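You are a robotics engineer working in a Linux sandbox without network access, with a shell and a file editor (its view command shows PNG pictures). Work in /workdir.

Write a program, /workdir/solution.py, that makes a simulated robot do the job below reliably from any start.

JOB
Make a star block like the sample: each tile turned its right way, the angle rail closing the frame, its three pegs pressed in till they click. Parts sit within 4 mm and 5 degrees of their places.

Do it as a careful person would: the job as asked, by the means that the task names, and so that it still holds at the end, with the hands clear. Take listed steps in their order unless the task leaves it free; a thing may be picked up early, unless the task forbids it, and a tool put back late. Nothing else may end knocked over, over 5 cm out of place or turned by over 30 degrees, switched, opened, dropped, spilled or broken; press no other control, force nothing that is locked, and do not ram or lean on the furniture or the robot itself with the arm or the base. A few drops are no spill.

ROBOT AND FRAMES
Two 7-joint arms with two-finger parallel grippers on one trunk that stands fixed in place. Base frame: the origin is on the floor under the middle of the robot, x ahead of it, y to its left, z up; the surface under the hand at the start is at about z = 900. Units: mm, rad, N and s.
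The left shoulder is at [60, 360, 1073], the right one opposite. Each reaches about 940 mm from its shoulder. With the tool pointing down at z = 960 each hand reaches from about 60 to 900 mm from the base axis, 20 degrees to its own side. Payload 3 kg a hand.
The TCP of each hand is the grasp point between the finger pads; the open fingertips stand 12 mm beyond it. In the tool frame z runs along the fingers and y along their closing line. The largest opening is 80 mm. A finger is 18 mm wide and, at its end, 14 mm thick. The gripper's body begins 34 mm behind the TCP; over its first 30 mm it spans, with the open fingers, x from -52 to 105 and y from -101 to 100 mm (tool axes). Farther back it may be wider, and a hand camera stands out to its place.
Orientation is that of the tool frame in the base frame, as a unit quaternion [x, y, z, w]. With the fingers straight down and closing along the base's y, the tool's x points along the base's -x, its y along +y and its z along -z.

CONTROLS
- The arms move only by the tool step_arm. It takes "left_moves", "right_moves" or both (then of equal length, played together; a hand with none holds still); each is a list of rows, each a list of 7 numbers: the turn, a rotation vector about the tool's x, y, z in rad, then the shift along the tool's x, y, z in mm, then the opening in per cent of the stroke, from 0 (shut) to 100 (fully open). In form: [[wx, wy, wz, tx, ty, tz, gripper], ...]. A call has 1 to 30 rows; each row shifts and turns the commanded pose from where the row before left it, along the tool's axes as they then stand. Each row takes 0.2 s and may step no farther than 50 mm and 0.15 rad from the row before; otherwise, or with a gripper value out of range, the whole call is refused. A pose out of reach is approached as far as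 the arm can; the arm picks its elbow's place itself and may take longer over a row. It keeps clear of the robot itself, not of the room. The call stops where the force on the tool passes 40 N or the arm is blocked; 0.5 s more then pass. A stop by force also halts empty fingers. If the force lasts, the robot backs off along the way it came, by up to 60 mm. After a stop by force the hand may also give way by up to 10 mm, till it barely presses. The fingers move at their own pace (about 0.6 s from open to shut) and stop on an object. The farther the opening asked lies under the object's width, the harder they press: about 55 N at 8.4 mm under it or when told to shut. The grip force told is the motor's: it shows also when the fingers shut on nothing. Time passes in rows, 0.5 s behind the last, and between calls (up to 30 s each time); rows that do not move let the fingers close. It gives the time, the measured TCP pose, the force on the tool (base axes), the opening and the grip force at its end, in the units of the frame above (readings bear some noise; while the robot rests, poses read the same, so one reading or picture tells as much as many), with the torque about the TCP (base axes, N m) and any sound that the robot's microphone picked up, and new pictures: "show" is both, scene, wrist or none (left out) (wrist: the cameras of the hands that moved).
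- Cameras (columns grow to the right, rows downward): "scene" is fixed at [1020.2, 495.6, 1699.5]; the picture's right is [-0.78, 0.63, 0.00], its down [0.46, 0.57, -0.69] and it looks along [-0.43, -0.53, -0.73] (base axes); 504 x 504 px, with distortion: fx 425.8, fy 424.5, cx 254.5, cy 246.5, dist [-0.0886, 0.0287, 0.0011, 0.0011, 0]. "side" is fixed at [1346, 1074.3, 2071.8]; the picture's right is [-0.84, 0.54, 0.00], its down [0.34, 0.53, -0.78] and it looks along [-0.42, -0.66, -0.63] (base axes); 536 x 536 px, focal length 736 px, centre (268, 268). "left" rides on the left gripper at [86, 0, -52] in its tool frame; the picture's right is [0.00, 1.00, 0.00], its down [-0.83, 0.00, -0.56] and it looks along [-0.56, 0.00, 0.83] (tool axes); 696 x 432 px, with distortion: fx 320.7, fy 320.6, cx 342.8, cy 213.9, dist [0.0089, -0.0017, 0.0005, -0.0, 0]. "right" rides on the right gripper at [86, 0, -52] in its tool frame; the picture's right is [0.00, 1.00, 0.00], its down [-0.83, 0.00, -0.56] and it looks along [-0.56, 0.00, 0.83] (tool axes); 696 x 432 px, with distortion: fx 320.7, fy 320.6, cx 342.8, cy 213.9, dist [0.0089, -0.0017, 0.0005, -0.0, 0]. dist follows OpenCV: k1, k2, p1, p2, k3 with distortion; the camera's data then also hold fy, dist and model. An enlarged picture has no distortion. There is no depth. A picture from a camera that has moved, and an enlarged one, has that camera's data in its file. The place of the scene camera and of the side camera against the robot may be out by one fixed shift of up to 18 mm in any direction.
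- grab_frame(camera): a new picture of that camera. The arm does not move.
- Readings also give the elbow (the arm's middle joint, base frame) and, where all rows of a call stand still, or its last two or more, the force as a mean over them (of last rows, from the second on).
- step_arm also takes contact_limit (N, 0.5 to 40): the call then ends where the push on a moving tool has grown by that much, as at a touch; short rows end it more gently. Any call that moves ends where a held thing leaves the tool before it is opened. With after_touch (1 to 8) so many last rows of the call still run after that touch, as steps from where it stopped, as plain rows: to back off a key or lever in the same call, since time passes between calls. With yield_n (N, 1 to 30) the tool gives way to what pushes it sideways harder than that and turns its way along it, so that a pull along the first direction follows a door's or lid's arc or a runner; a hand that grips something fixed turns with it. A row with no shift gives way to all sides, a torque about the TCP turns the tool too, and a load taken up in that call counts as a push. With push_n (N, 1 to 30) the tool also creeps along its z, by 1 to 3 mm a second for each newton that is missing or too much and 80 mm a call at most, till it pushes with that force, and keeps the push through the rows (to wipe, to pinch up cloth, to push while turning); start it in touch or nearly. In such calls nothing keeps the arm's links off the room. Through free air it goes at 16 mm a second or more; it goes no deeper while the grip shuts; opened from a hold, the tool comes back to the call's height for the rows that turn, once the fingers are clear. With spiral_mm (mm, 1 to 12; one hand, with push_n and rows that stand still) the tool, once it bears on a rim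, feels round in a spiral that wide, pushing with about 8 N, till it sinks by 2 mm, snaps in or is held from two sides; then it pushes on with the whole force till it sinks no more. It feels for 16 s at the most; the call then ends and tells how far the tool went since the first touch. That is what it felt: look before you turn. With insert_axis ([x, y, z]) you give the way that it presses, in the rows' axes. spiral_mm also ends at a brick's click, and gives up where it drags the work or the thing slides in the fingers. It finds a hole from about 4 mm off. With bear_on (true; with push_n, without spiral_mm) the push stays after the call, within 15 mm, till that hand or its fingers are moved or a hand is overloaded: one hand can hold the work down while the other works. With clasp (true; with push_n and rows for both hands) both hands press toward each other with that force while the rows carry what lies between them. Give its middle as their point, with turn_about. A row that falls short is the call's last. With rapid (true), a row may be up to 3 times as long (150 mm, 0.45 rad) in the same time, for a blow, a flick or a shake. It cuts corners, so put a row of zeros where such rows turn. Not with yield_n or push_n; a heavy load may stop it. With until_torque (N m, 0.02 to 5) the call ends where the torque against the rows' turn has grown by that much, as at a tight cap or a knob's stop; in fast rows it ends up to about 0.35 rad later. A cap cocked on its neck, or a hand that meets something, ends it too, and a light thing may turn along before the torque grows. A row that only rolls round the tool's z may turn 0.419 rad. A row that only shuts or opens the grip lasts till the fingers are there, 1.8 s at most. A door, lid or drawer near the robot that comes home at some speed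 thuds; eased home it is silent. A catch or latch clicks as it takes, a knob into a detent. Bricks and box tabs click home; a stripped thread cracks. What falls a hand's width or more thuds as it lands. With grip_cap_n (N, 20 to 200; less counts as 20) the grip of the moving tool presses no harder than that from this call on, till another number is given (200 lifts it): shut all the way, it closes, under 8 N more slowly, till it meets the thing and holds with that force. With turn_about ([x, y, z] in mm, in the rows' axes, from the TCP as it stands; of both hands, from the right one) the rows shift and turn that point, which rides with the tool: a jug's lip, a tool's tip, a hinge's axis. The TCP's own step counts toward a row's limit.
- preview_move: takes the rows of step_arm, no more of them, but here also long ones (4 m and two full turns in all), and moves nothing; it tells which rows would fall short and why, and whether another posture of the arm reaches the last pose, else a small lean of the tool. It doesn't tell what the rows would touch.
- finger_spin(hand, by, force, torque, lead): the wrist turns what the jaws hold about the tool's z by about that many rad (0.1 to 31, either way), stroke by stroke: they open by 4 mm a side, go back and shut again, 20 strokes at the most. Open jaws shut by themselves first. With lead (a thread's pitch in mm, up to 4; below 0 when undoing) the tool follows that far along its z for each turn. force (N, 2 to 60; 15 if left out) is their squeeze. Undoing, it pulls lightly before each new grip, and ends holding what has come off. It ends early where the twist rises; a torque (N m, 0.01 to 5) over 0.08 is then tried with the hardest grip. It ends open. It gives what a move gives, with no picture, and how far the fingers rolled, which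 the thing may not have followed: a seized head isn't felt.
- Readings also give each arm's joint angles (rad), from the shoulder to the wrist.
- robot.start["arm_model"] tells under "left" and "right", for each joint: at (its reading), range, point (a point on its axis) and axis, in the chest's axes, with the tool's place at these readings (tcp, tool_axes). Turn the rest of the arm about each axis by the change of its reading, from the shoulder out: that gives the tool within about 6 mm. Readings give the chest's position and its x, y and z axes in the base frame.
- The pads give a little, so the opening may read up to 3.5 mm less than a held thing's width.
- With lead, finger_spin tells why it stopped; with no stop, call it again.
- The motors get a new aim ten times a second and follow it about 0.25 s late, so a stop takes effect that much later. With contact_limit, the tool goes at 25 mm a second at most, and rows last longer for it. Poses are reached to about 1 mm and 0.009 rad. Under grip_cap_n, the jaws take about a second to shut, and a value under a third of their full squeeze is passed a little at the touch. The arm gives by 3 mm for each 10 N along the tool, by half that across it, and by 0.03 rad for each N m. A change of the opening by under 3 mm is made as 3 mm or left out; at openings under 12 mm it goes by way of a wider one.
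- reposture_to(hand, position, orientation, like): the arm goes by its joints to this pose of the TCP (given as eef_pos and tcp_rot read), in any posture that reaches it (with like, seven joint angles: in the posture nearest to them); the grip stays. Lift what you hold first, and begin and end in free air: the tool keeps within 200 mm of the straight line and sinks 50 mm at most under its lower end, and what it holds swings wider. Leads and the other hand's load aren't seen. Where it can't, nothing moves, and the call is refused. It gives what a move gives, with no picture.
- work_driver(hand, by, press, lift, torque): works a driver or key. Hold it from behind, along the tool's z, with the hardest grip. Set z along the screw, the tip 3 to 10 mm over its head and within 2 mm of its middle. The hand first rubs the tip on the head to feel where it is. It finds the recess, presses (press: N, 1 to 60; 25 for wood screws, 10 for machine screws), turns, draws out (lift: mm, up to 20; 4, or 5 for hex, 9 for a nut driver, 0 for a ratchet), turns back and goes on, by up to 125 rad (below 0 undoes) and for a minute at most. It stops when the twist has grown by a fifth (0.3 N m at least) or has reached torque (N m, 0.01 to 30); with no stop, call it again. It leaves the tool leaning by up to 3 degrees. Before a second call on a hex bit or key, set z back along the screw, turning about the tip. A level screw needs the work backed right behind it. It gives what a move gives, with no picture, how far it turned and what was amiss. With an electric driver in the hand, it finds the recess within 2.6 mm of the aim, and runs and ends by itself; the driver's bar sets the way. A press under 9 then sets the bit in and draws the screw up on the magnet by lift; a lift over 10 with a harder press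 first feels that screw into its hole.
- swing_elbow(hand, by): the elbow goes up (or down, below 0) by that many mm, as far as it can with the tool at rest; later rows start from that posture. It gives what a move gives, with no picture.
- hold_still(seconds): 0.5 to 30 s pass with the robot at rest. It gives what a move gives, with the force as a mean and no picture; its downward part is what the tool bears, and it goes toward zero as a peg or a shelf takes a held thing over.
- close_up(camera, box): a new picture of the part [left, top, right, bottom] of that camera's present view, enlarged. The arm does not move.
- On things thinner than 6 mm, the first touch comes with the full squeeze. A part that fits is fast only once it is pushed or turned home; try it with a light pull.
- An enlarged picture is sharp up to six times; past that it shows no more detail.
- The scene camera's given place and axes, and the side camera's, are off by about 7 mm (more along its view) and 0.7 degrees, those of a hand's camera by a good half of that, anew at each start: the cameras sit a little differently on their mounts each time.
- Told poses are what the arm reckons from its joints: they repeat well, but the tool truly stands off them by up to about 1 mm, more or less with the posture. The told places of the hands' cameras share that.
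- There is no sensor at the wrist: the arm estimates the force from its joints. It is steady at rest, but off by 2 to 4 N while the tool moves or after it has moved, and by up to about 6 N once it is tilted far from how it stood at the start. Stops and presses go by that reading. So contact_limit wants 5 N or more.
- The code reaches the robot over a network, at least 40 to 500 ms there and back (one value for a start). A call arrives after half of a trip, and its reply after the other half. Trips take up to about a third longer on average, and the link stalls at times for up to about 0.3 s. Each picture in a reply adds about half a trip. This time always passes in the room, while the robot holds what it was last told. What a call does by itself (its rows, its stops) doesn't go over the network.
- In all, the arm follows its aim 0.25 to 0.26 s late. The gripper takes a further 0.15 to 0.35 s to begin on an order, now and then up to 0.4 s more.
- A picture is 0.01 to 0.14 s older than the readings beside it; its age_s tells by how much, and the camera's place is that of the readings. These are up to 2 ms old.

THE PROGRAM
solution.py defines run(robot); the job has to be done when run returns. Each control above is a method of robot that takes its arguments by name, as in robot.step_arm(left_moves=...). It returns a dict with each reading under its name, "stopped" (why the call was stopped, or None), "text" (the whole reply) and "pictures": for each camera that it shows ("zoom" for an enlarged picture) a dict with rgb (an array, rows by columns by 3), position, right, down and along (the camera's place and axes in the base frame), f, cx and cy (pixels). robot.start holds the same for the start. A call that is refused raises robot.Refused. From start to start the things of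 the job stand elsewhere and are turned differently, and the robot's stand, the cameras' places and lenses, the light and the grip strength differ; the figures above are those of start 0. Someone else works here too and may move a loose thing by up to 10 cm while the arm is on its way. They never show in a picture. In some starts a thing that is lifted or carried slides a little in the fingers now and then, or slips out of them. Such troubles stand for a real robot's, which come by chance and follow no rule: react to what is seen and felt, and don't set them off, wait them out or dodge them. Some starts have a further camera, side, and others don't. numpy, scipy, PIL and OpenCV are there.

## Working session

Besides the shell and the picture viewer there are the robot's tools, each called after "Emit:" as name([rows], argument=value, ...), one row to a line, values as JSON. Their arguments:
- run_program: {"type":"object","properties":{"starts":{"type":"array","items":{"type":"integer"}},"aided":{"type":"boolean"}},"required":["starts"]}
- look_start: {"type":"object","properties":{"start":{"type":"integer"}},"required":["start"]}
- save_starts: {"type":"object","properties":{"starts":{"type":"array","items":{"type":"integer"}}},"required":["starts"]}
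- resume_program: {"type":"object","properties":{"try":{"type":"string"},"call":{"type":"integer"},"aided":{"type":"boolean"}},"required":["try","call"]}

Start 0 reads:
time_s: 0.0
left_eef_pos: [523.0, 171.8, 1195.9]
left_tcp_rot: [0.0, 1.0, 0.0, -0.001]
left_ft_force: [0.0, 0.0, 0.0]
left_ft_torque: [0.0, 0.0, 0.0]
left_width: 80.0
left_grip_force: 0.0
left_joint angles: [0.276, -0.197, 0.099, 1.969, 0.021, 1.372, 0.37]
left_elbow: [76.0, 347.2, 1399.0]
right_eef_pos: [539.5, -218.2, 1184.7]
right_tcp_rot: [0.002, 1.0, 0.0, 0.0]
right_ft_force: [0.0, 0.0, 0.0]
right_ft_torque: [0.0, 0.0, 0.0]
right_width: 80.0
right_grip_force: 0.0
right_joint angles: [0.168, -0.197, 0.11, 1.997, 0.021, 1.34, 0.274]
right_elbow: [77.0, -348.1, 1398.9]
chest position: [-0.0, 0.2, 1072.9]
chest axes: [[1.0, -0.0002, 0.0], [0.0002, 1.0, 0.0], [0.0, 0.0, 1.0]]
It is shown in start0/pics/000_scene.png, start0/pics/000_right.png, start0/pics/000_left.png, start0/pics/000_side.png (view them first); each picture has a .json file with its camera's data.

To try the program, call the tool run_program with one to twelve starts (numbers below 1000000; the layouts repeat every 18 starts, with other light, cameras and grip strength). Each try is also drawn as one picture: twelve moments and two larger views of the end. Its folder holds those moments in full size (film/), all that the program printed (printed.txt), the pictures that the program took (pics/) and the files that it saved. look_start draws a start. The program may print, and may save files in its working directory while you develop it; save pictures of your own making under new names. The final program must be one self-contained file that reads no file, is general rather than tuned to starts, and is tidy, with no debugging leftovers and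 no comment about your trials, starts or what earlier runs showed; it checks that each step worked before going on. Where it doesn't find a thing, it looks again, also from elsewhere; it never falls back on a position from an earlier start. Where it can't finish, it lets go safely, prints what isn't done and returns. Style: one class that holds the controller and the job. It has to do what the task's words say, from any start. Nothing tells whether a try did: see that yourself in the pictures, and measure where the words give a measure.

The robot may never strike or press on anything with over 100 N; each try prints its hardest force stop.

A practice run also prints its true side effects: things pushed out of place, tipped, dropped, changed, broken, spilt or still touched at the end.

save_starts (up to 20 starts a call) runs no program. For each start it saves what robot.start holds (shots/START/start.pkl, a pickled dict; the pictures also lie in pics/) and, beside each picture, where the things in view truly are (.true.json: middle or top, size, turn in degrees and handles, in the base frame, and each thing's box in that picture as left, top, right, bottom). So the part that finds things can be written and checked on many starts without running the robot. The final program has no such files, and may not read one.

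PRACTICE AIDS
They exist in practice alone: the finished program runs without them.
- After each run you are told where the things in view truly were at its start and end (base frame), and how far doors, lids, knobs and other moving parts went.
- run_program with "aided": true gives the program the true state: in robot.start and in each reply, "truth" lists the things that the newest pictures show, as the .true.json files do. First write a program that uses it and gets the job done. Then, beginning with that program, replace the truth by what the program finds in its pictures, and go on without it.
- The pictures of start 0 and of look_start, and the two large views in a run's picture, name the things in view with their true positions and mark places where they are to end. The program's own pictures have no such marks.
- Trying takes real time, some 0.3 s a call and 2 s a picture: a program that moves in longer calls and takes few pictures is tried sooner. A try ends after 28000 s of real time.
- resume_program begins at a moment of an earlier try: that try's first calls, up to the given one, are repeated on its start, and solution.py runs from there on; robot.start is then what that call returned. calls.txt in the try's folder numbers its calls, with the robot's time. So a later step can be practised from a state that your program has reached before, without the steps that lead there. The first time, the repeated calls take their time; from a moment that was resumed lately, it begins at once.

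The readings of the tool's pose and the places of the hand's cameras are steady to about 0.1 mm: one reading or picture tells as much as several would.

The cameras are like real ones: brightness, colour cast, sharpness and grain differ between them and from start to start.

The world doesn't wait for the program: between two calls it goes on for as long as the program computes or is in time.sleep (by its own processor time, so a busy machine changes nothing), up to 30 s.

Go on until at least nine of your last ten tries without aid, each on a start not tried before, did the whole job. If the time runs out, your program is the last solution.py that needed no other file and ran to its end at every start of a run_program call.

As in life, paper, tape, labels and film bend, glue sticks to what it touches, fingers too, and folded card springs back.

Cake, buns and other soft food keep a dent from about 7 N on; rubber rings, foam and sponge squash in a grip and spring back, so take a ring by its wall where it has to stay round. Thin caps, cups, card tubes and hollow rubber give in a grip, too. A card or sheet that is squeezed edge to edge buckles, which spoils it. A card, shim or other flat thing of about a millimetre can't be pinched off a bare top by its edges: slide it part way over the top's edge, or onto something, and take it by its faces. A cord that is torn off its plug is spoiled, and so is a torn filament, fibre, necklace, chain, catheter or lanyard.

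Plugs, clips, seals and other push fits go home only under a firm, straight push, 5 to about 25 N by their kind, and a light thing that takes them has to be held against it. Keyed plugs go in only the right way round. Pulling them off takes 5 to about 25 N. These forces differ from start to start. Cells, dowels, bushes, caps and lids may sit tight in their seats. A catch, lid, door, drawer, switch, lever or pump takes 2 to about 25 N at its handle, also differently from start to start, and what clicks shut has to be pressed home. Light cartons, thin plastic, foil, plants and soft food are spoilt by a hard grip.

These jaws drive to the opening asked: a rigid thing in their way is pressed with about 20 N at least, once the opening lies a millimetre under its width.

```bash
cd /workdir; ls -laR . | head -50; for f in start0/pics/*.json; do echo $f; cat $f; echo; done; nproc; free -g; python3 -c "import cv2, scipy, numpy; print(cv2.__version__, scipy.__version__, numpy.__version__)"
```

```text
.:
total 16
drwxr-xr-x  4 agent agent 4096 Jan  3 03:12 .
drwxr-xr-x 22 root  root  4096 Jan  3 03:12 ..
drwxr-xr-x  2 agent agent 4096 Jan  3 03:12 pics
drwxr-xr-x  3 agent agent 4096 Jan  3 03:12 start0

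./pics:
total 8
drwxr-xr-x 2 agent agent 4096 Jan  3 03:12 .
drwxr-xr-x 4 agent agent 4096 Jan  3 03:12 ..

./start0:
total 12
drwxr-xr-x 3 agent agent 4096 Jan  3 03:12 .
drwxr-xr-x 4 agent agent 4096 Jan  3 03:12 ..
drwxr-xr-x 2 agent agent 4096 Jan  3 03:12 pics

./start0/pics:
total 1672
drwxr-xr-x 2 agent agent   4096 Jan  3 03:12 .
drwxr-xr-x 3 agent agent   4096 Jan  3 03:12 ..
-rw-r--r-- 1 agent agent    269 Jan  1  1970 000_left.json
-rw-r--r-- 1 agent agent 367050 Jan  1  1970 000_left.png
-rw-r--r-- 1 agent agent    271 Jan  1  1970 000_right.json
-rw-r--r-- 1 agent agent 433698 Jan  1  1970 000_right.png
-rw-r--r-- 1 agent agent    274 Jan  1  1970 000_scene.json
-rw-r--r-- 1 agent agent 420912 Jan  1  1970 000_scene.png
-rw-r--r-- 1 agent agent    198 Jan  1  1970 000_side.json
-rw-r--r-- 1 agent agent 459017 Jan  1  1970 000_side.png
start0/pics/000_left.json
{"position": [436.2, 172.6, 1248.7], "right": [0.0003, 1.0, 0.0017], "down": [0.8281, -0.0011, 0.5606], "along": [0.5606, 0.0012, -0.8281], "f": 320.7, "cx": 342.8, "cy": 213.9, "fy": 320.6, "dist": [0.0089, -0.0017, 0.0005, -0.0, 0], "model": "radial", "age_s": 0.112}
start0/pics/000_right.json
{"position": [453.1, -217.4, 1236.5], "right": [0.0043, 1.0, 0.0009], "down": [0.8266, -0.0041, 0.5628], "along": [0.5627, -0.0016, -0.8266], "f": 320.7, "cx": 342.8, "cy": 213.9, "fy": 320.6, "dist": [0.0089, -0.0017, 0.0005, -0.0, 0], "model": "radial", "age_s": 0.133}
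start0/pics/000_scene.json
{"position": [1020.2, 495.6, 1699.5], "right": [-0.7779, 0.6283, 0.0], "down": [0.4571, 0.5659, -0.6862], "along": [-0.4312, -0.5338, -0.7274], "f": 425.8, "cx": 254.5, "cy": 246.5, "fy": 424.5, "dist": [-0.0886, 0.0287, 0.0011, 0.0011, 0], "model": "radial", "age_s": 0.11}
start0/pics/000_side.json
{"position": [1346.0, 1074.3, 2071.8], "right": [-0.8432, 0.5376, 0.0], "down": [0.3385, 0.5309, -0.7769], "along": [-0.4176, -0.6551, -0.6297], "f": 736.3, "cx": 268.0, "cy": 268.0, "age_s": 0.124}
2
               total        used        free      shared  buff/cache   available
Mem:               3           0           3           0           0           3
Swap:              0           0           0
4.12.0 1.16.1 2.3.5
```

View /workdir/start0/pics/000_scene.png

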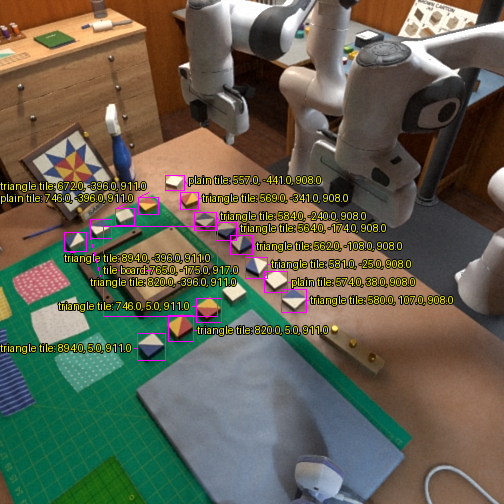

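View /workdir/start0/pics/000_right.png

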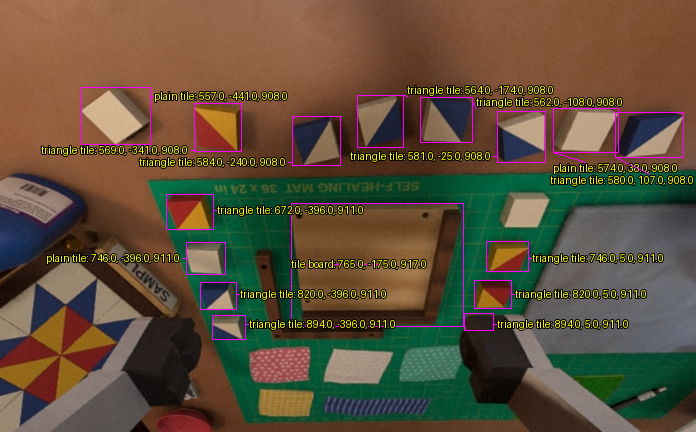

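View /workdir/start0/pics/000_left.png

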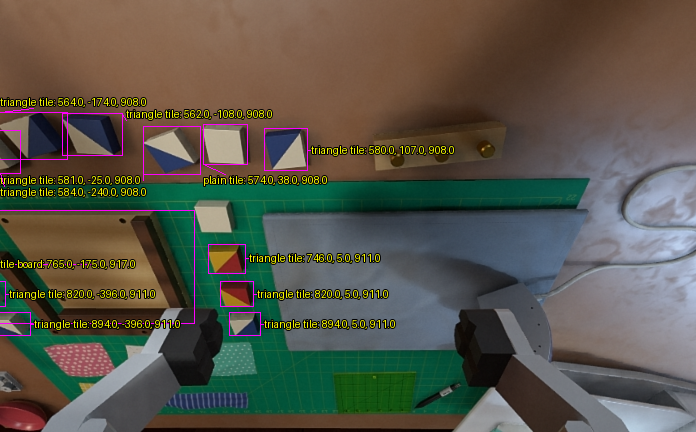

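View /workdir/start0/pics/000_side.png

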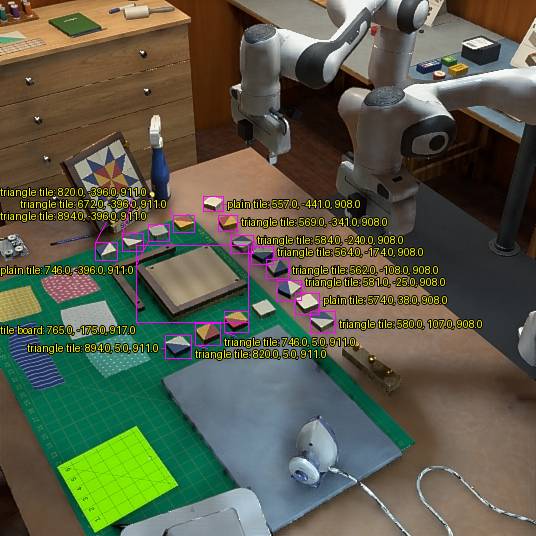

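Emit:
save_starts(starts=[0,1,2,3,4,5,6,7,8,9,10,11,12,13,14,15,16,17])

```text
shots/0: start.pkl, pics/000_scene.true.json, pics/000_right.true.json, pics/000_left.true.json, pics/000_side.true.json
shots/1: start.pkl, pics/000_scene.true.json, pics/000_right.true.json, pics/000_left.true.json, pics/000_side.true.json
shots/2: start.pkl, pics/000_scene.true.json, pics/000_right.true.json, pics/000_left.true.json, pics/000_side.true.json
shots/3: start.pkl, pics/000_scene.true.json, pics/000_right.true.json, pics/000_left.true.json, pics/000_side.true.json
shots/4: start.pkl, pics/000_scene.true.json, pics/000_right.true.json, pics/000_left.true.json, pics/000_side.true.json
shots/5: start.pkl, pics/000_scene.true.json, pics/000_right.true.json, pics/000_left.true.json, pics/000_side.true.json
shots/6: start.pkl, pics/000_scene.true.json, pics/000_right.true.json, pics/000_left.true.json, pics/000_side.true.json
shots/7: start.pkl, pics/000_scene.true.json, pics/000_right.true.json, pics/000_left.true.json, pics/000_side.true.json
shots/8: start.pkl, pics/000_scene.true.json, pics/000_right.true.json, pics/000_left.true.json, pics/000_side.true.json
shots/9: start.pkl, pics/000_scene.true.json, pics/000_right.true.json, pics/000_left.true.json, pics/000_side.true.json
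shots/10: start.pkl, pics/000_scene.true.json, pics/000_right.true.json, pics/000_left.true.json, pics/000_side.true.json
shots/11: start.pkl, pics/000_scene.true.json, pics/000_right.true.json, pics/000_left.true.json, pics/000_side.true.json
shots/12: start.pkl, pics/000_scene.true.json, pics/000_right.true.json, pics/000_left.true.json, pics/000_side.true.json
shots/13: start.pkl, pics/000_scene.true.json, pics/000_right.true.json, pics/000_left.true.json, pics/000_side.true.json
shots/14: start.pkl, pics/000_scene.true.json, pics/000_right.true.json, pics/000_left.true.json, pics/000_side.true.json
shots/15: start.pkl, pics/000_scene.true.json, pics/000_right.true.json, pics/000_left.true.json, pics/000_side.true.json
shots/16: start.pkl, pics/000_scene.true.json, pics/000_right.true.json, pics/000_left.true.json, pics/000_side.true.json
shots/17: start.pkl, pics/000_scene.true.json, pics/000_right.true.json, pics/000_left.true.json, pics/000_side.true.json
```

Emit:
look_start(start=1)

```text
time_s: 0.0
left_eef_pos: [596.9, 326.6, 1152.3]
left_tcp_rot: [0.0, 1.0, 0.0, 0.0]
left_ft_force: [0.0, 0.0, 0.0]
left_ft_torque: [0.0, 0.0, 0.0]
left_width: 80.0
left_grip_force: 0.1
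left_joint angles: [0.058, -0.075, 0.003, 1.946, 0.0, 1.271, 0.063]
left_elbow: [118.9, 356.3, 1394.1]
right_eef_pos: [635.8, -187.0, 1244.4]
right_tcp_rot: [0.0, 1.0, 0.0, 0.0]
right_ft_force: [0.0, 0.0, 0.0]
right_ft_torque: [0.0, 0.0, 0.0]
right_width: 80.0
right_grip_force: 0.1
right_joint angles: [0.216, 0.147, 0.084, 1.436, -0.012, 1.557, 0.3]
right_elbow: [182.8, -325.8, 1373.9]
chest position: [-0.1, 0.1, 1072.9]
chest axes: [[1.0, -0.0002, 0.0], [0.0002, 1.0, 0.0], [0.0, 0.0, 1.0]]
pictures: runs/002_start1/pics/000_scene.png, runs/002_start1/pics/000_right.png, runs/002_start1/pics/000_left.png, runs/002_start1/pics/000_side.png
```

```bash
cd /workdir; ls shots/0 shots/0/pics; cat shots/0/pics/000_side.true.json; echo; python3 -c "
import pickle
d=pickle.load(open('shots/0/start.pkl','rb'))
for k,v in d.items():
    if k=='pictures':
        for c,p in v.items(): print(c,{a:(b if a!='rgb' else b.shape) for a,b in p.items()})
    else: print(k,v)
"
```

```text
shots/0:
pics
start.pkl

shots/0/pics:
000_left.json
000_left.png
000_left.true.json
000_right.json
000_right.png
000_right.true.json
000_scene.json
000_scene.png
000_scene.true.json
000_side.json
000_side.png
000_side.true.json
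{"time_s": 0.0, "things": [{"name": "tile board", "centre": [765.0, -175.0, 917.0], "size": [198.0, 198.0, 28.0], "yaw": -90.0, "tilt": 0, "foot_top_z": [903.0, 931.0], "box": [136, 245, 248, 322]}, {"name": "plain tile", "centre": [557.0, -441.0, 908.0], "size": [40.0, 40.0, 16.0], "yaw": -61.0, "tilt": 0, "foot_top_z": [900.0, 916.0], "box": [203, 196, 223, 211]}, {"name": "triangle tile", "centre": [562.0, -108.0, 908.0], "size": [40.0, 40.0, 16.0], "yaw": 87.0, "tilt": 0, "foot_top_z": [900.0, 916.0], "box": [266, 259, 288, 278]}, {"name": "triangle tile", "centre": [894.0, 5.0, 911.0], "size": [40.0, 40.0, 16.0], "yaw": 4.0, "tilt": 0, "foot_top_z": [903.0, 919.0], "box": [165, 335, 191, 358]}, {"name": "plain tile", "centre": [574.0, 38.0, 908.0], "size": [40.0, 40.0, 16.0], "yaw": 177.0, "tilt": 0, "foot_top_z": [900.0, 916.0], "box": [295, 293, 319, 314]}, {"name": "triangle tile", "centre": [894.0, -396.0, 911.0], "size": [40.0, 40.0, 16.0], "yaw": -90.0, "tilt": 0, "foot_top_z": [903.0, 919.0], "box": [95, 242, 117, 260]}, {"name": "triangle tile", "centre": [746.0, 5.0, 911.0], "size": [40.0, 40.0, 16.0], "yaw": 2.0, "tilt": 0, "foot_top_z": [903.0, 919.0], "box": [224, 311, 248, 332]}, {"name": "triangle tile", "centre": [820.0, 5.0, 911.0], "size": [40.0, 40.0, 16.0], "yaw": 91.0, "tilt": 0, "foot_top_z": [903.0, 919.0], "box": [195, 323, 220, 345]}, {"name": "triangle tile", "centre": [581.0, -25.0, 908.0], "size": [40.0, 40.0, 16.0], "yaw": -71.0, "tilt": 0, "foot_top_z": [900.0, 916.0], "box": [277, 280, 301, 300]}, {"name": "triangle tile", "centre": [564.0, -174.0, 908.0], "size": [40.0, 40.0, 16.0], "yaw": 15.0, "tilt": 0, "foot_top_z": [900.0, 916.0], "box": [251, 246, 273, 264]}, {"name": "triangle tile", "centre": [672.0, -396.0, 911.0], "size": [40.0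, 40.0, 16.0], "yaw": -178.0, "tilt": 0, "foot_top_z": [903.0, 919.0], "box": [173, 215, 194, 232]}, {"name": "triangle tile", "centre": [569.0, -341.0, 908.0], "size": [40.0, 40.0, 16.0], "yaw": -99.0, "tilt": 0, "foot_top_z": [900.0, 916.0], "box": [218, 215, 237, 231]}, {"name": "triangle tile", "centre": [580.0, 107.0, 908.0], "size": [40.0, 40.0, 16.0], "yaw": -174.0, "tilt": 0, "foot_top_z": [900.0, 916.0], "box": [310, 311, 335, 332]}, {"name": "plain tile", "centre": [746.0, -396.0, 911.0], "size": [40.0, 40.0, 16.0], "yaw": 175.0, "tilt": 0, "foot_top_z": [903.0, 919.0], "box": [148, 224, 169, 241]}, {"name": "triangle tile", "centre": [584.0, -240.0, 908.0], "size": [40.0, 40.0, 16.0], "yaw": -167.0, "tilt": 0, "foot_top_z": [900.0, 916.0], "box": [231, 235, 253, 253]}, {"name": "triangle tile", "centre": [820.0, -396.0, 911.0], "size": [40.0, 40.0, 16.0], "yaw": -180.0, "tilt": 0, "foot_top_z": [903.0, 919.0], "box": [122, 233, 143, 251]}]}
stopped None
text time_s: 0.0
left_eef_pos: [523.0, 171.8, 1195.9]
left_tcp_rot: [0.0, 1.0, 0.0, -0.001]
left_ft_force: [0.0, 0.0, 0.0]
left_ft_torque: [0.0, 0.0, 0.0]
left_width: 80.0
left_grip_force: 0.0
left_joint angles: [0.276, -0.197, 0.099, 1.969, 0.021, 1.372, 0.37]
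left_elbow: [76.0, 347.2, 1399.0]
right_eef_pos: [539.5, -218.2, 1184.7]
right_tcp_rot: [0.002, 1.0, 0.0, 0.0]
right_ft_force: [0.0, 0.0, 0.0]
right_ft_torque: [0.0, 0.0, 0.0]
right_width: 80.0
right_grip_force: 0.0
right_joint angles: [0.168, -0.197, 0.11, 1.997, 0.021, 1.34, 0.274]
right_elbow: [77.0, -348.1, 1398.9]
chest position: [-0.0, 0.2, 1072.9]
chest axes: [[1.0, -0.0002, 0.0], [0.0002, 1.0, 0.0], [0.0, 0.0, 1.0]]
time_s 0.0
left_eef_pos [523.0, 171.8, 1195.9]
left_tcp_rot [0.0, 1.0, 0.0, -0.001]
left_ft_force [0.0, 0.0, 0.0]
left_ft_torque [0.0, 0.0, 0.0]
left_width 80.0
left_grip_force 0.0
left_joint angles [0.276, -0.197, 0.099, 1.969, 0.021, 1.372, 0.37]
left_elbow [76.0, 347.2, 1399.0]
right_eef_pos [539.5, -218.2, 1184.7]
right_tcp_rot [0.002, 1.0, 0.0, 0.0]
right_ft_force [0.0, 0.0, 0.0]
right_ft_torque [0.0, 0.0, 0.0]
right_width 80.0
right_grip_force 0.0
right_joint angles [0.168, -0.197, 0.11, 1.997, 0.021, 1.34, 0.274]
right_elbow [77.0, -348.1, 1398.9]
chest position [-0.0, 0.2, 1072.9]
chest axes [[1.0, -0.0002, 0.0], [0.0002, 1.0, 0.0], [0.0, 0.0, 1.0]]
scene {'position': array([1020.2,  495.6, 1699.5]), 'right': array([-0.7779,  0.6283,  0.    ]), 'down': array([ 0.4571,  0.5659, -0.6862]), 'along': array([-0.4312, -0.5338, -0.7274]), 'f': 425.8, 'cx': 254.5, 'cy': 246.5, 'fy': 424.5, 'dist': array([-0.0886,  0.0287,  0.0011,  0.0011,  0.    ]), 'model': 'radial', 'age_s': 0.11, 'rgb': (504, 504, 3)}
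right {'position': array([ 453.1, -217.4, 1236.5]), 'right': array([4.3e-03, 1.0e+00, 9.0e-04]), 'down': array([ 0.8266, -0.0041,  0.5628]), 'along': array([ 0.5627, -0.0016, -0.8266]), 'f': 320.7, 'cx': 342.8, 'cy': 213.9, 'fy': 320.6, 'dist': array([ 0.0089, -0.0017,  0.0005, -0.    ,  0.    ]), 'model': 'radial', 'age_s': 0.133, 'rgb': (432, 696, 3)}
left {'position': array([ 436.2,  172.6, 1248.7]), 'right': array([3.0e-04, 1.0e+00, 1.7e-03]), 'down': array([ 0.8281, -0.0011,  0.5606]), 'along': array([ 0.5606,  0.0012, -0.8281]), 'f': 320.7, 'cx': 342.8, 'cy': 213.9, 'fy': 320.6, 'dist': array([ 0.0089, -0.0017,  0.0005, -0.    ,  0.    ]), 'model': 'radial', 'age_s': 0.112, 'rgb': (432, 696, 3)}
side {'position': array([1346. , 1074.3, 2071.8]), 'right': array([-0.8432,  0.5376,  0.    ]), 'down': array([ 0.3385,  0.5309, -0.7769]), 'along': array([-0.4176, -0.6551, -0.6297]), 'f': 736.3, 'cx': 268.0, 'cy': 268.0, 'age_s': 0.124, 'rgb': (536, 536, 3)}
arm_model {'left': {'at': [0.27524, -0.19705, 0.10001, 1.96786, 0.02025, 1.37131, 0.36949], 'range': [[-2.86234, 2.86234], [-1.72788, 1.72788], [-2.86234, 2.86234], [0.10472, 3.03687], [-2.86234, 2.86234], [-0.57596, 3.12414], [-3.64774, 2.07694]], 'point': [[60.0, 360.0, 0.0], [60.0, 360.0, 0.0], [0.5, 376.8, 309.9], [75.7, 347.0, 326.0], [441.4, 203.7, 330.1], [441.4, 203.7, 330.1], [523.3, 171.9, 223.0]], 'axis': [[0.0, 0.0, -1.0], [0.2718, 0.9624, 0.0], [0.1884, -0.0532, -0.9807], [0.3647, 0.9309, 0.0196], [-0.9138, 0.3538, 0.1996], [0.361, 0.9326, -0.0003], [0.0015, -0.0003, 1.0]], 'slides': [False, False, False, False, False, False, False], 'tcp': [523.1, 171.9, 123.0], 'tool_axes': [[-1.0, -0.0002, 0.0015], [-0.0002, 1.0, 0.0003], [-0.0015, 0.0003, -1.0]]}, 'right': {'at': [0.16685, -0.19757, 0.1103, 1.99718, 0.02164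, 1.34024, 0.27402], 'range': [[-2.86234, 2.86234], [-1.72788, 1.72788], [-2.86234, 2.86234], [0.10472, 3.03687], [-2.86234, 2.86234], [-0.57596, 3.12414], [-3.64774, 2.07694]], 'point': [[60.0, -360.0, 0.0], [60.0, -360.0, 0.0], [-1.2, -370.3, 309.8], [76.6, -348.0, 325.9], [454.6, -241.5, 318.8], [454.6, -241.5, 318.8], [539.5, -218.0, 211.8]], 'axis': [[0.0, 0.0, 1.0], [-0.1661, 0.9861, 0.0], [-0.1936, -0.0326, 0.9805], [-0.2716, 0.9622, -0.0216], [0.9384, 0.2597, -0.2279], [-0.2669, 0.9637, -0.0005], [0.0008, -0.0003, -1.0]], 'slides': [False, False, False, False, False, False, False], 'tcp': [539.5, -218.1, 111.8], 'tool_axes': [[-1.0, 0.0039, -0.0008], [0.0039, 1.0, -0.0003], [0.0008, -0.0003, -1.0]]}}
```

View /workdir/runs/002_start1/pics/000_right.png

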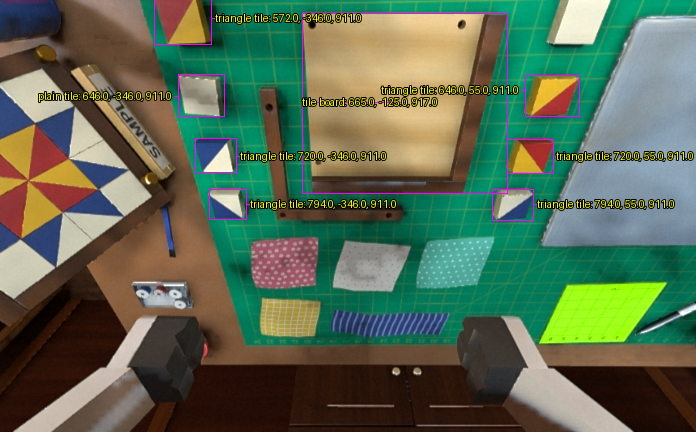

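View /workdir/runs/002_start1/pics/000_side.png

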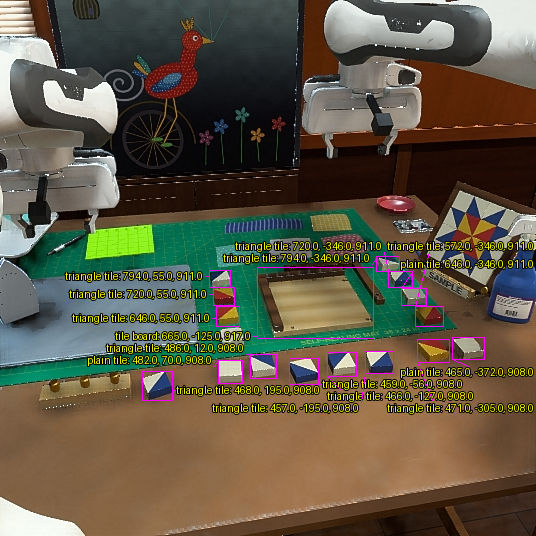

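```bash
cd /workdir; mkdir -p dev; cat > dev/mont.py <<'E'
import pickle, numpy as np, cv2, json, glob
for grp in range(3):
    ims=[]
    for s in range(grp*6,grp*6+6):
        d=pickle.load(open(f'shots/{s}/start.pkl','rb'))
        ims.append(d['pictures']['right']['rgb'].copy())
        cv2.putText(ims[-1],str(s),(10,30),0,1,(255,255,255),2)
    m=np.vstack([np.hstack(ims[i:i+2]) for i in range(0,6,2)])
    cv2.imwrite(f'dev/m_right{grp}.png',m[...,::-1])
for s in range(18):
    d=pickle.load(open(f'shots/{s}/start.pkl','rb'))
    th={}
    for f in glob.glob(f'shots/{s}/pics/*.true.json'):
        for t in json.load(open(f))['things']:
            th[(t['name'],tuple(t['centre']))]=t
    print(s,list(d['pictures']),d['left_eef_pos'],d['right_eef_pos'],len(th))
    for k,t in th.items():
        if 'tile' not in t['name'] or 'board' in t['name']: print('   ',{a:b for a,b in t.items() if a!='box'})
    print('    ',sorted([(round(t['centre'][0]),round(t['centre'][1])) for t in th.values() if t['name'].endswith('tile')]))
E
python3 dev/mont.py
```

```text
0 ['scene', 'right', 'left', 'side'] [523.0, 171.8, 1195.9] [539.5, -218.2, 1184.7] 16
    {'name': 'tile board', 'centre': [765.0, -175.0, 917.0], 'size': [198.0, 198.0, 28.0], 'yaw': -90.0, 'tilt': 0, 'foot_top_z': [903.0, 931.0]}
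     [(557, -441), (562, -108), (564, -174), (569, -341), (574, 38), (580, 107), (581, -25), (584, -240), (672, -396), (746, -396), (746, 5), (820, -396), (820, 5), (894, -396), (894, 5)]
1 ['scene', 'right', 'left', 'side'] [596.9, 326.6, 1152.3] [635.8, -187.0, 1244.4] 16
    {'name': 'tile board', 'centre': [665.0, -125.0, 917.0], 'size': [198.0, 198.0, 28.0], 'yaw': -90.0, 'tilt': 0, 'foot_top_z': [903.0, 931.0]}
     [(457, -195), (459, -56), (465, -372), (466, -127), (468, 195), (471, -305), (482, 70), (486, 12), (572, -346), (646, -346), (646, 55), (720, -346), (720, 55), (794, -346), (794, 55)]
2 ['scene', 'right', 'left', 'side'] [506.8, 304.9, 1248.1] [599.2, -214.1, 1186.5] 16
    {'name': 'tile board', 'centre': [665.0, -125.0, 917.0], 'size': [198.0, 198.0, 28.0], 'yaw': -90.0, 'tilt': 0, 'foot_top_z': [903.0, 931.0]}
     [(465, 179), (468, -283), (473, 86), (474, -362), (475, 16), (479, -76), (482, -138), (509, -207), (572, -346), (646, -346), (646, 55), (720, -346), (720, 55), (794, -346), (794, 55)]
3 ['scene', 'right', 'left', 'side'] [574.5, 230.3, 1197.2] [568.5, -339.8, 1207.9] 16
    {'name': 'tile board', 'centre': [665.0, -225.0, 917.0], 'size': [198.0, 198.0, 28.0], 'yaw': -90.0, 'tilt': 0, 'foot_top_z': [903.0, 931.0]}
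     [(450, 57), (455, -170), (460, -93), (461, -401), (471, -239), (473, -460), (474, -333), (476, -19), (572, -446), (646, -446), (646, -45), (720, -446), (720, -45), (794, -446), (794, -45)]
4 ['scene', 'right', 'left', 'side'] [521.6, 283.8, 1192.7] [567.6, -87.0, 1202.0] 16
    {'name': 'tile board', 'centre': [665.0, -75.0, 917.0], 'size': [198.0, 198.0, 28.0], 'yaw': -90.0, 'tilt': 0, 'foot_top_z': [903.0, 931.0]}
     [(452, 212), (456, -234), (462, -153), (462, -16), (471, 65), (473, -77), (475, 132), (485, -334), (572, -296), (646, -296), (646, 105), (720, -296), (720, 105), (794, -296), (794, 105)]
5 ['scene', 'right', 'left', 'side'] [602.2, 309.0, 1245.7] [553.0, -185.6, 1161.7] 16
    {'name': 'tile board', 'centre': [765.0, -75.0, 917.0], 'size': [198.0, 198.0, 28.0], 'yaw': -90.0, 'tilt': 0, 'foot_top_z': [903.0, 931.0]}
     [(553, -268), (558, -73), (559, -350), (559, 0), (566, -147), (567, 136), (567, 203), (579, 64), (672, -296), (746, -296), (746, 105), (820, -296), (820, 105), (894, -296), (894, 105)]
6 ['scene', 'right', 'left', 'side'] [644.3, 171.3, 1171.0] [636.8, -276.7, 1201.3] 16
    {'name': 'tile board', 'centre': [715.0, -225.0, 917.0], 'size': [198.0, 198.0, 28.0], 'yaw': -90.0, 'tilt': 0, 'foot_top_z': [903.0, 931.0]}
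     [(508, -451), (508, -379), (508, -167), (513, 58), (527, -317), (527, -254), (528, -95), (535, -19), (622, -446), (696, -446), (696, -45), (770, -446), (770, -45), (844, -446), (844, -45)]
7 ['scene', 'right', 'left', 'side'] [505.7, 232.9, 1176.1] [499.8, -252.6, 1205.6] 16
    {'name': 'tile board', 'centre': [715.0, -175.0, 917.0], 'size': [198.0, 198.0, 28.0], 'yaw': -90.0, 'tilt': 0, 'foot_top_z': [903.0, 931.0]}
     [(503, -445), (507, 47), (509, -327), (509, 110), (518, -197), (521, -54), (531, -255), (531, -129), (622, -396), (696, -396), (696, 5), (770, -396), (770, 5), (844, -396), (844, 5)]
8 ['scene', 'right', 'left', 'side'] [506.8, 248.2, 1147.8] [543.4, -294.3, 1208.8] 16
    {'name': 'tile board', 'centre': [665.0, -175.0, 917.0], 'size': [198.0, 198.0, 28.0], 'yaw': -90.0, 'tilt': 0, 'foot_top_z': [903.0, 931.0]}
     [(459, -175), (468, -253), (469, -342), (471, 19), (471, 88), (475, -112), (485, -445), (488, -43), (572, -396), (646, -396), (646, 5), (720, -396), (720, 5), (794, -396), (794, 5)]
9 ['scene', 'right', 'left', 'side'] [593.4, 330.7, 1178.2] [566.6, -165.7, 1168.8] 16
    {'name': 'tile board', 'centre': [715.0, -125.0, 917.0], 'size': [198.0, 198.0, 28.0], 'yaw': -90.0, 'tilt': 0, 'foot_top_z': [903.0, 931.0]}
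     [(500, -149), (508, 155), (511, -215), (519, 13), (524, 94), (527, -350), (527, -72), (532, -287), (622, -346), (696, -346), (696, 55), (770, -346), (770, 55), (844, -346), (844, 55)]
10 ['scene', 'right', 'left', 'side'] [479.8, 280.3, 1205.4] [539.3, -121.3, 1172.0] 16
    {'name': 'tile board', 'centre': [665.0, -75.0, 917.0], 'size': [198.0, 198.0, 28.0], 'yaw': -90.0, 'tilt': 0, 'foot_top_z': [903.0, 931.0]}
     [(454, 203), (455, -87), (465, -334), (465, 44), (475, -196), (475, -17), (480, 120), (487, -273), (572, -296), (646, -296), (646, 105), (720, -296), (720, 105), (794, -296), (794, 105)]
11 ['scene', 'right', 'left', 'side'] [501.6, 239.4, 1219.0] [620.7, -252.3, 1202.8] 16
    {'name': 'tile board', 'centre': [665.0, -175.0, 917.0], 'size': [198.0, 198.0, 28.0], 'yaw': -90.0, 'tilt': 0, 'foot_top_z': [903.0, 931.0]}
     [(456, -104), (466, 33), (470, -418), (470, -172), (473, -237), (477, -349), (480, 95), (488, -43), (572, -396), (646, -396), (646, 5), (720, -396), (720, 5), (794, -396), (794, 5)]
12 ['scene', 'right', 'left', 'side'] [620.6, 119.1, 1201.3] [574.1, -389.4, 1159.6] 16
    {'name': 'tile board', 'centre': [715.0, -275.0, 917.0], 'size': [198.0, 198.0, 28.0], 'yaw': -90.0, 'tilt': 0, 'foot_top_z': [903.0, 931.0]}
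     [(507, -458), (508, -233), (510, -381), (519, -535), (522, -143), (524, 42), (533, -293), (533, -71), (622, -496), (696, -496), (696, -95), (770, -496), (770, -95), (844, -496), (844, -95)]
13 ['scene', 'right', 'left', 'side'] [590.7, 193.0, 1214.2] [491.9, -273.5, 1249.1] 16
    {'name': 'tile board', 'centre': [765.0, -175.0, 917.0], 'size': [198.0, 198.0, 28.0], 'yaw': -90.0, 'tilt': 0, 'foot_top_z': [903.0, 931.0]}
     [(552, -194), (556, 113), (557, -127), (573, -425), (576, -341), (582, -264), (582, 40), (584, -46), (672, -396), (746, -396), (746, 5), (820, -396), (820, 5), (894, -396), (894, 5)]
14 ['scene', 'right', 'left', 'side'] [611.2, 321.3, 1142.6] [526.8, -180.1, 1155.1] 16
    {'name': 'tile board', 'centre': [715.0, -175.0, 917.0], 'size': [198.0, 198.0, 28.0], 'yaw': -90.0, 'tilt': 0, 'foot_top_z': [903.0, 931.0]}
     [(505, -191), (507, -348), (507, -270), (507, -121), (519, -437), (521, -18), (526, 123), (529, 45), (622, -396), (696, -396), (696, 5), (770, -396), (770, 5), (844, -396), (844, 5)]
15 ['scene', 'right', 'left', 'side'] [522.3, 150.6, 1239.1] [539.5, -306.1, 1199.1] 16
    {'name': 'tile board', 'centre': [665.0, -275.0, 917.0], 'size': [198.0, 198.0, 28.0], 'yaw': -90.0, 'tilt': 0, 'foot_top_z': [903.0, 931.0]}
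     [(459, 9), (460, -80), (466, -275), (469, -499), (470, -209), (474, -372), (480, -145), (488, -439), (572, -496), (646, -496), (646, -95), (720, -496), (720, -95), (794, -496), (794, -95)]
16 ['scene', 'right', 'left', 'side'] [632.8, 211.3, 1239.8] [467.9, -298.0, 1245.8] 16
    {'name': 'tile board', 'centre': [765.0, -225.0, 917.0], 'size': [198.0, 198.0, 28.0], 'yaw': -90.0, 'tilt': 0, 'foot_top_z': [903.0, 931.0]}
     [(550, -253), (552, -382), (554, -318), (556, -28), (559, -478), (562, -171), (563, -97), (571, 68), (672, -446), (746, -446), (746, -45), (820, -446), (820, -45), (894, -446), (894, -45)]
17 ['scene', 'right', 'left', 'side'] [548.9, 129.5, 1202.6] [570.1, -258.0, 1238.6] 16
    {'name': 'tile board', 'centre': [765.0, -225.0, 917.0], 'size': [198.0, 198.0, 28.0], 'yaw': -90.0, 'tilt': 0, 'foot_top_z': [903.0, 931.0]}
     [(558, -8), (567, -339), (569, -163), (571, -246), (571, -91), (573, 54), (574, -495), (581, -422), (672, -446), (746, -446), (746, -45), (820, -446), (820, -45), (894, -446), (894, -45)]
```

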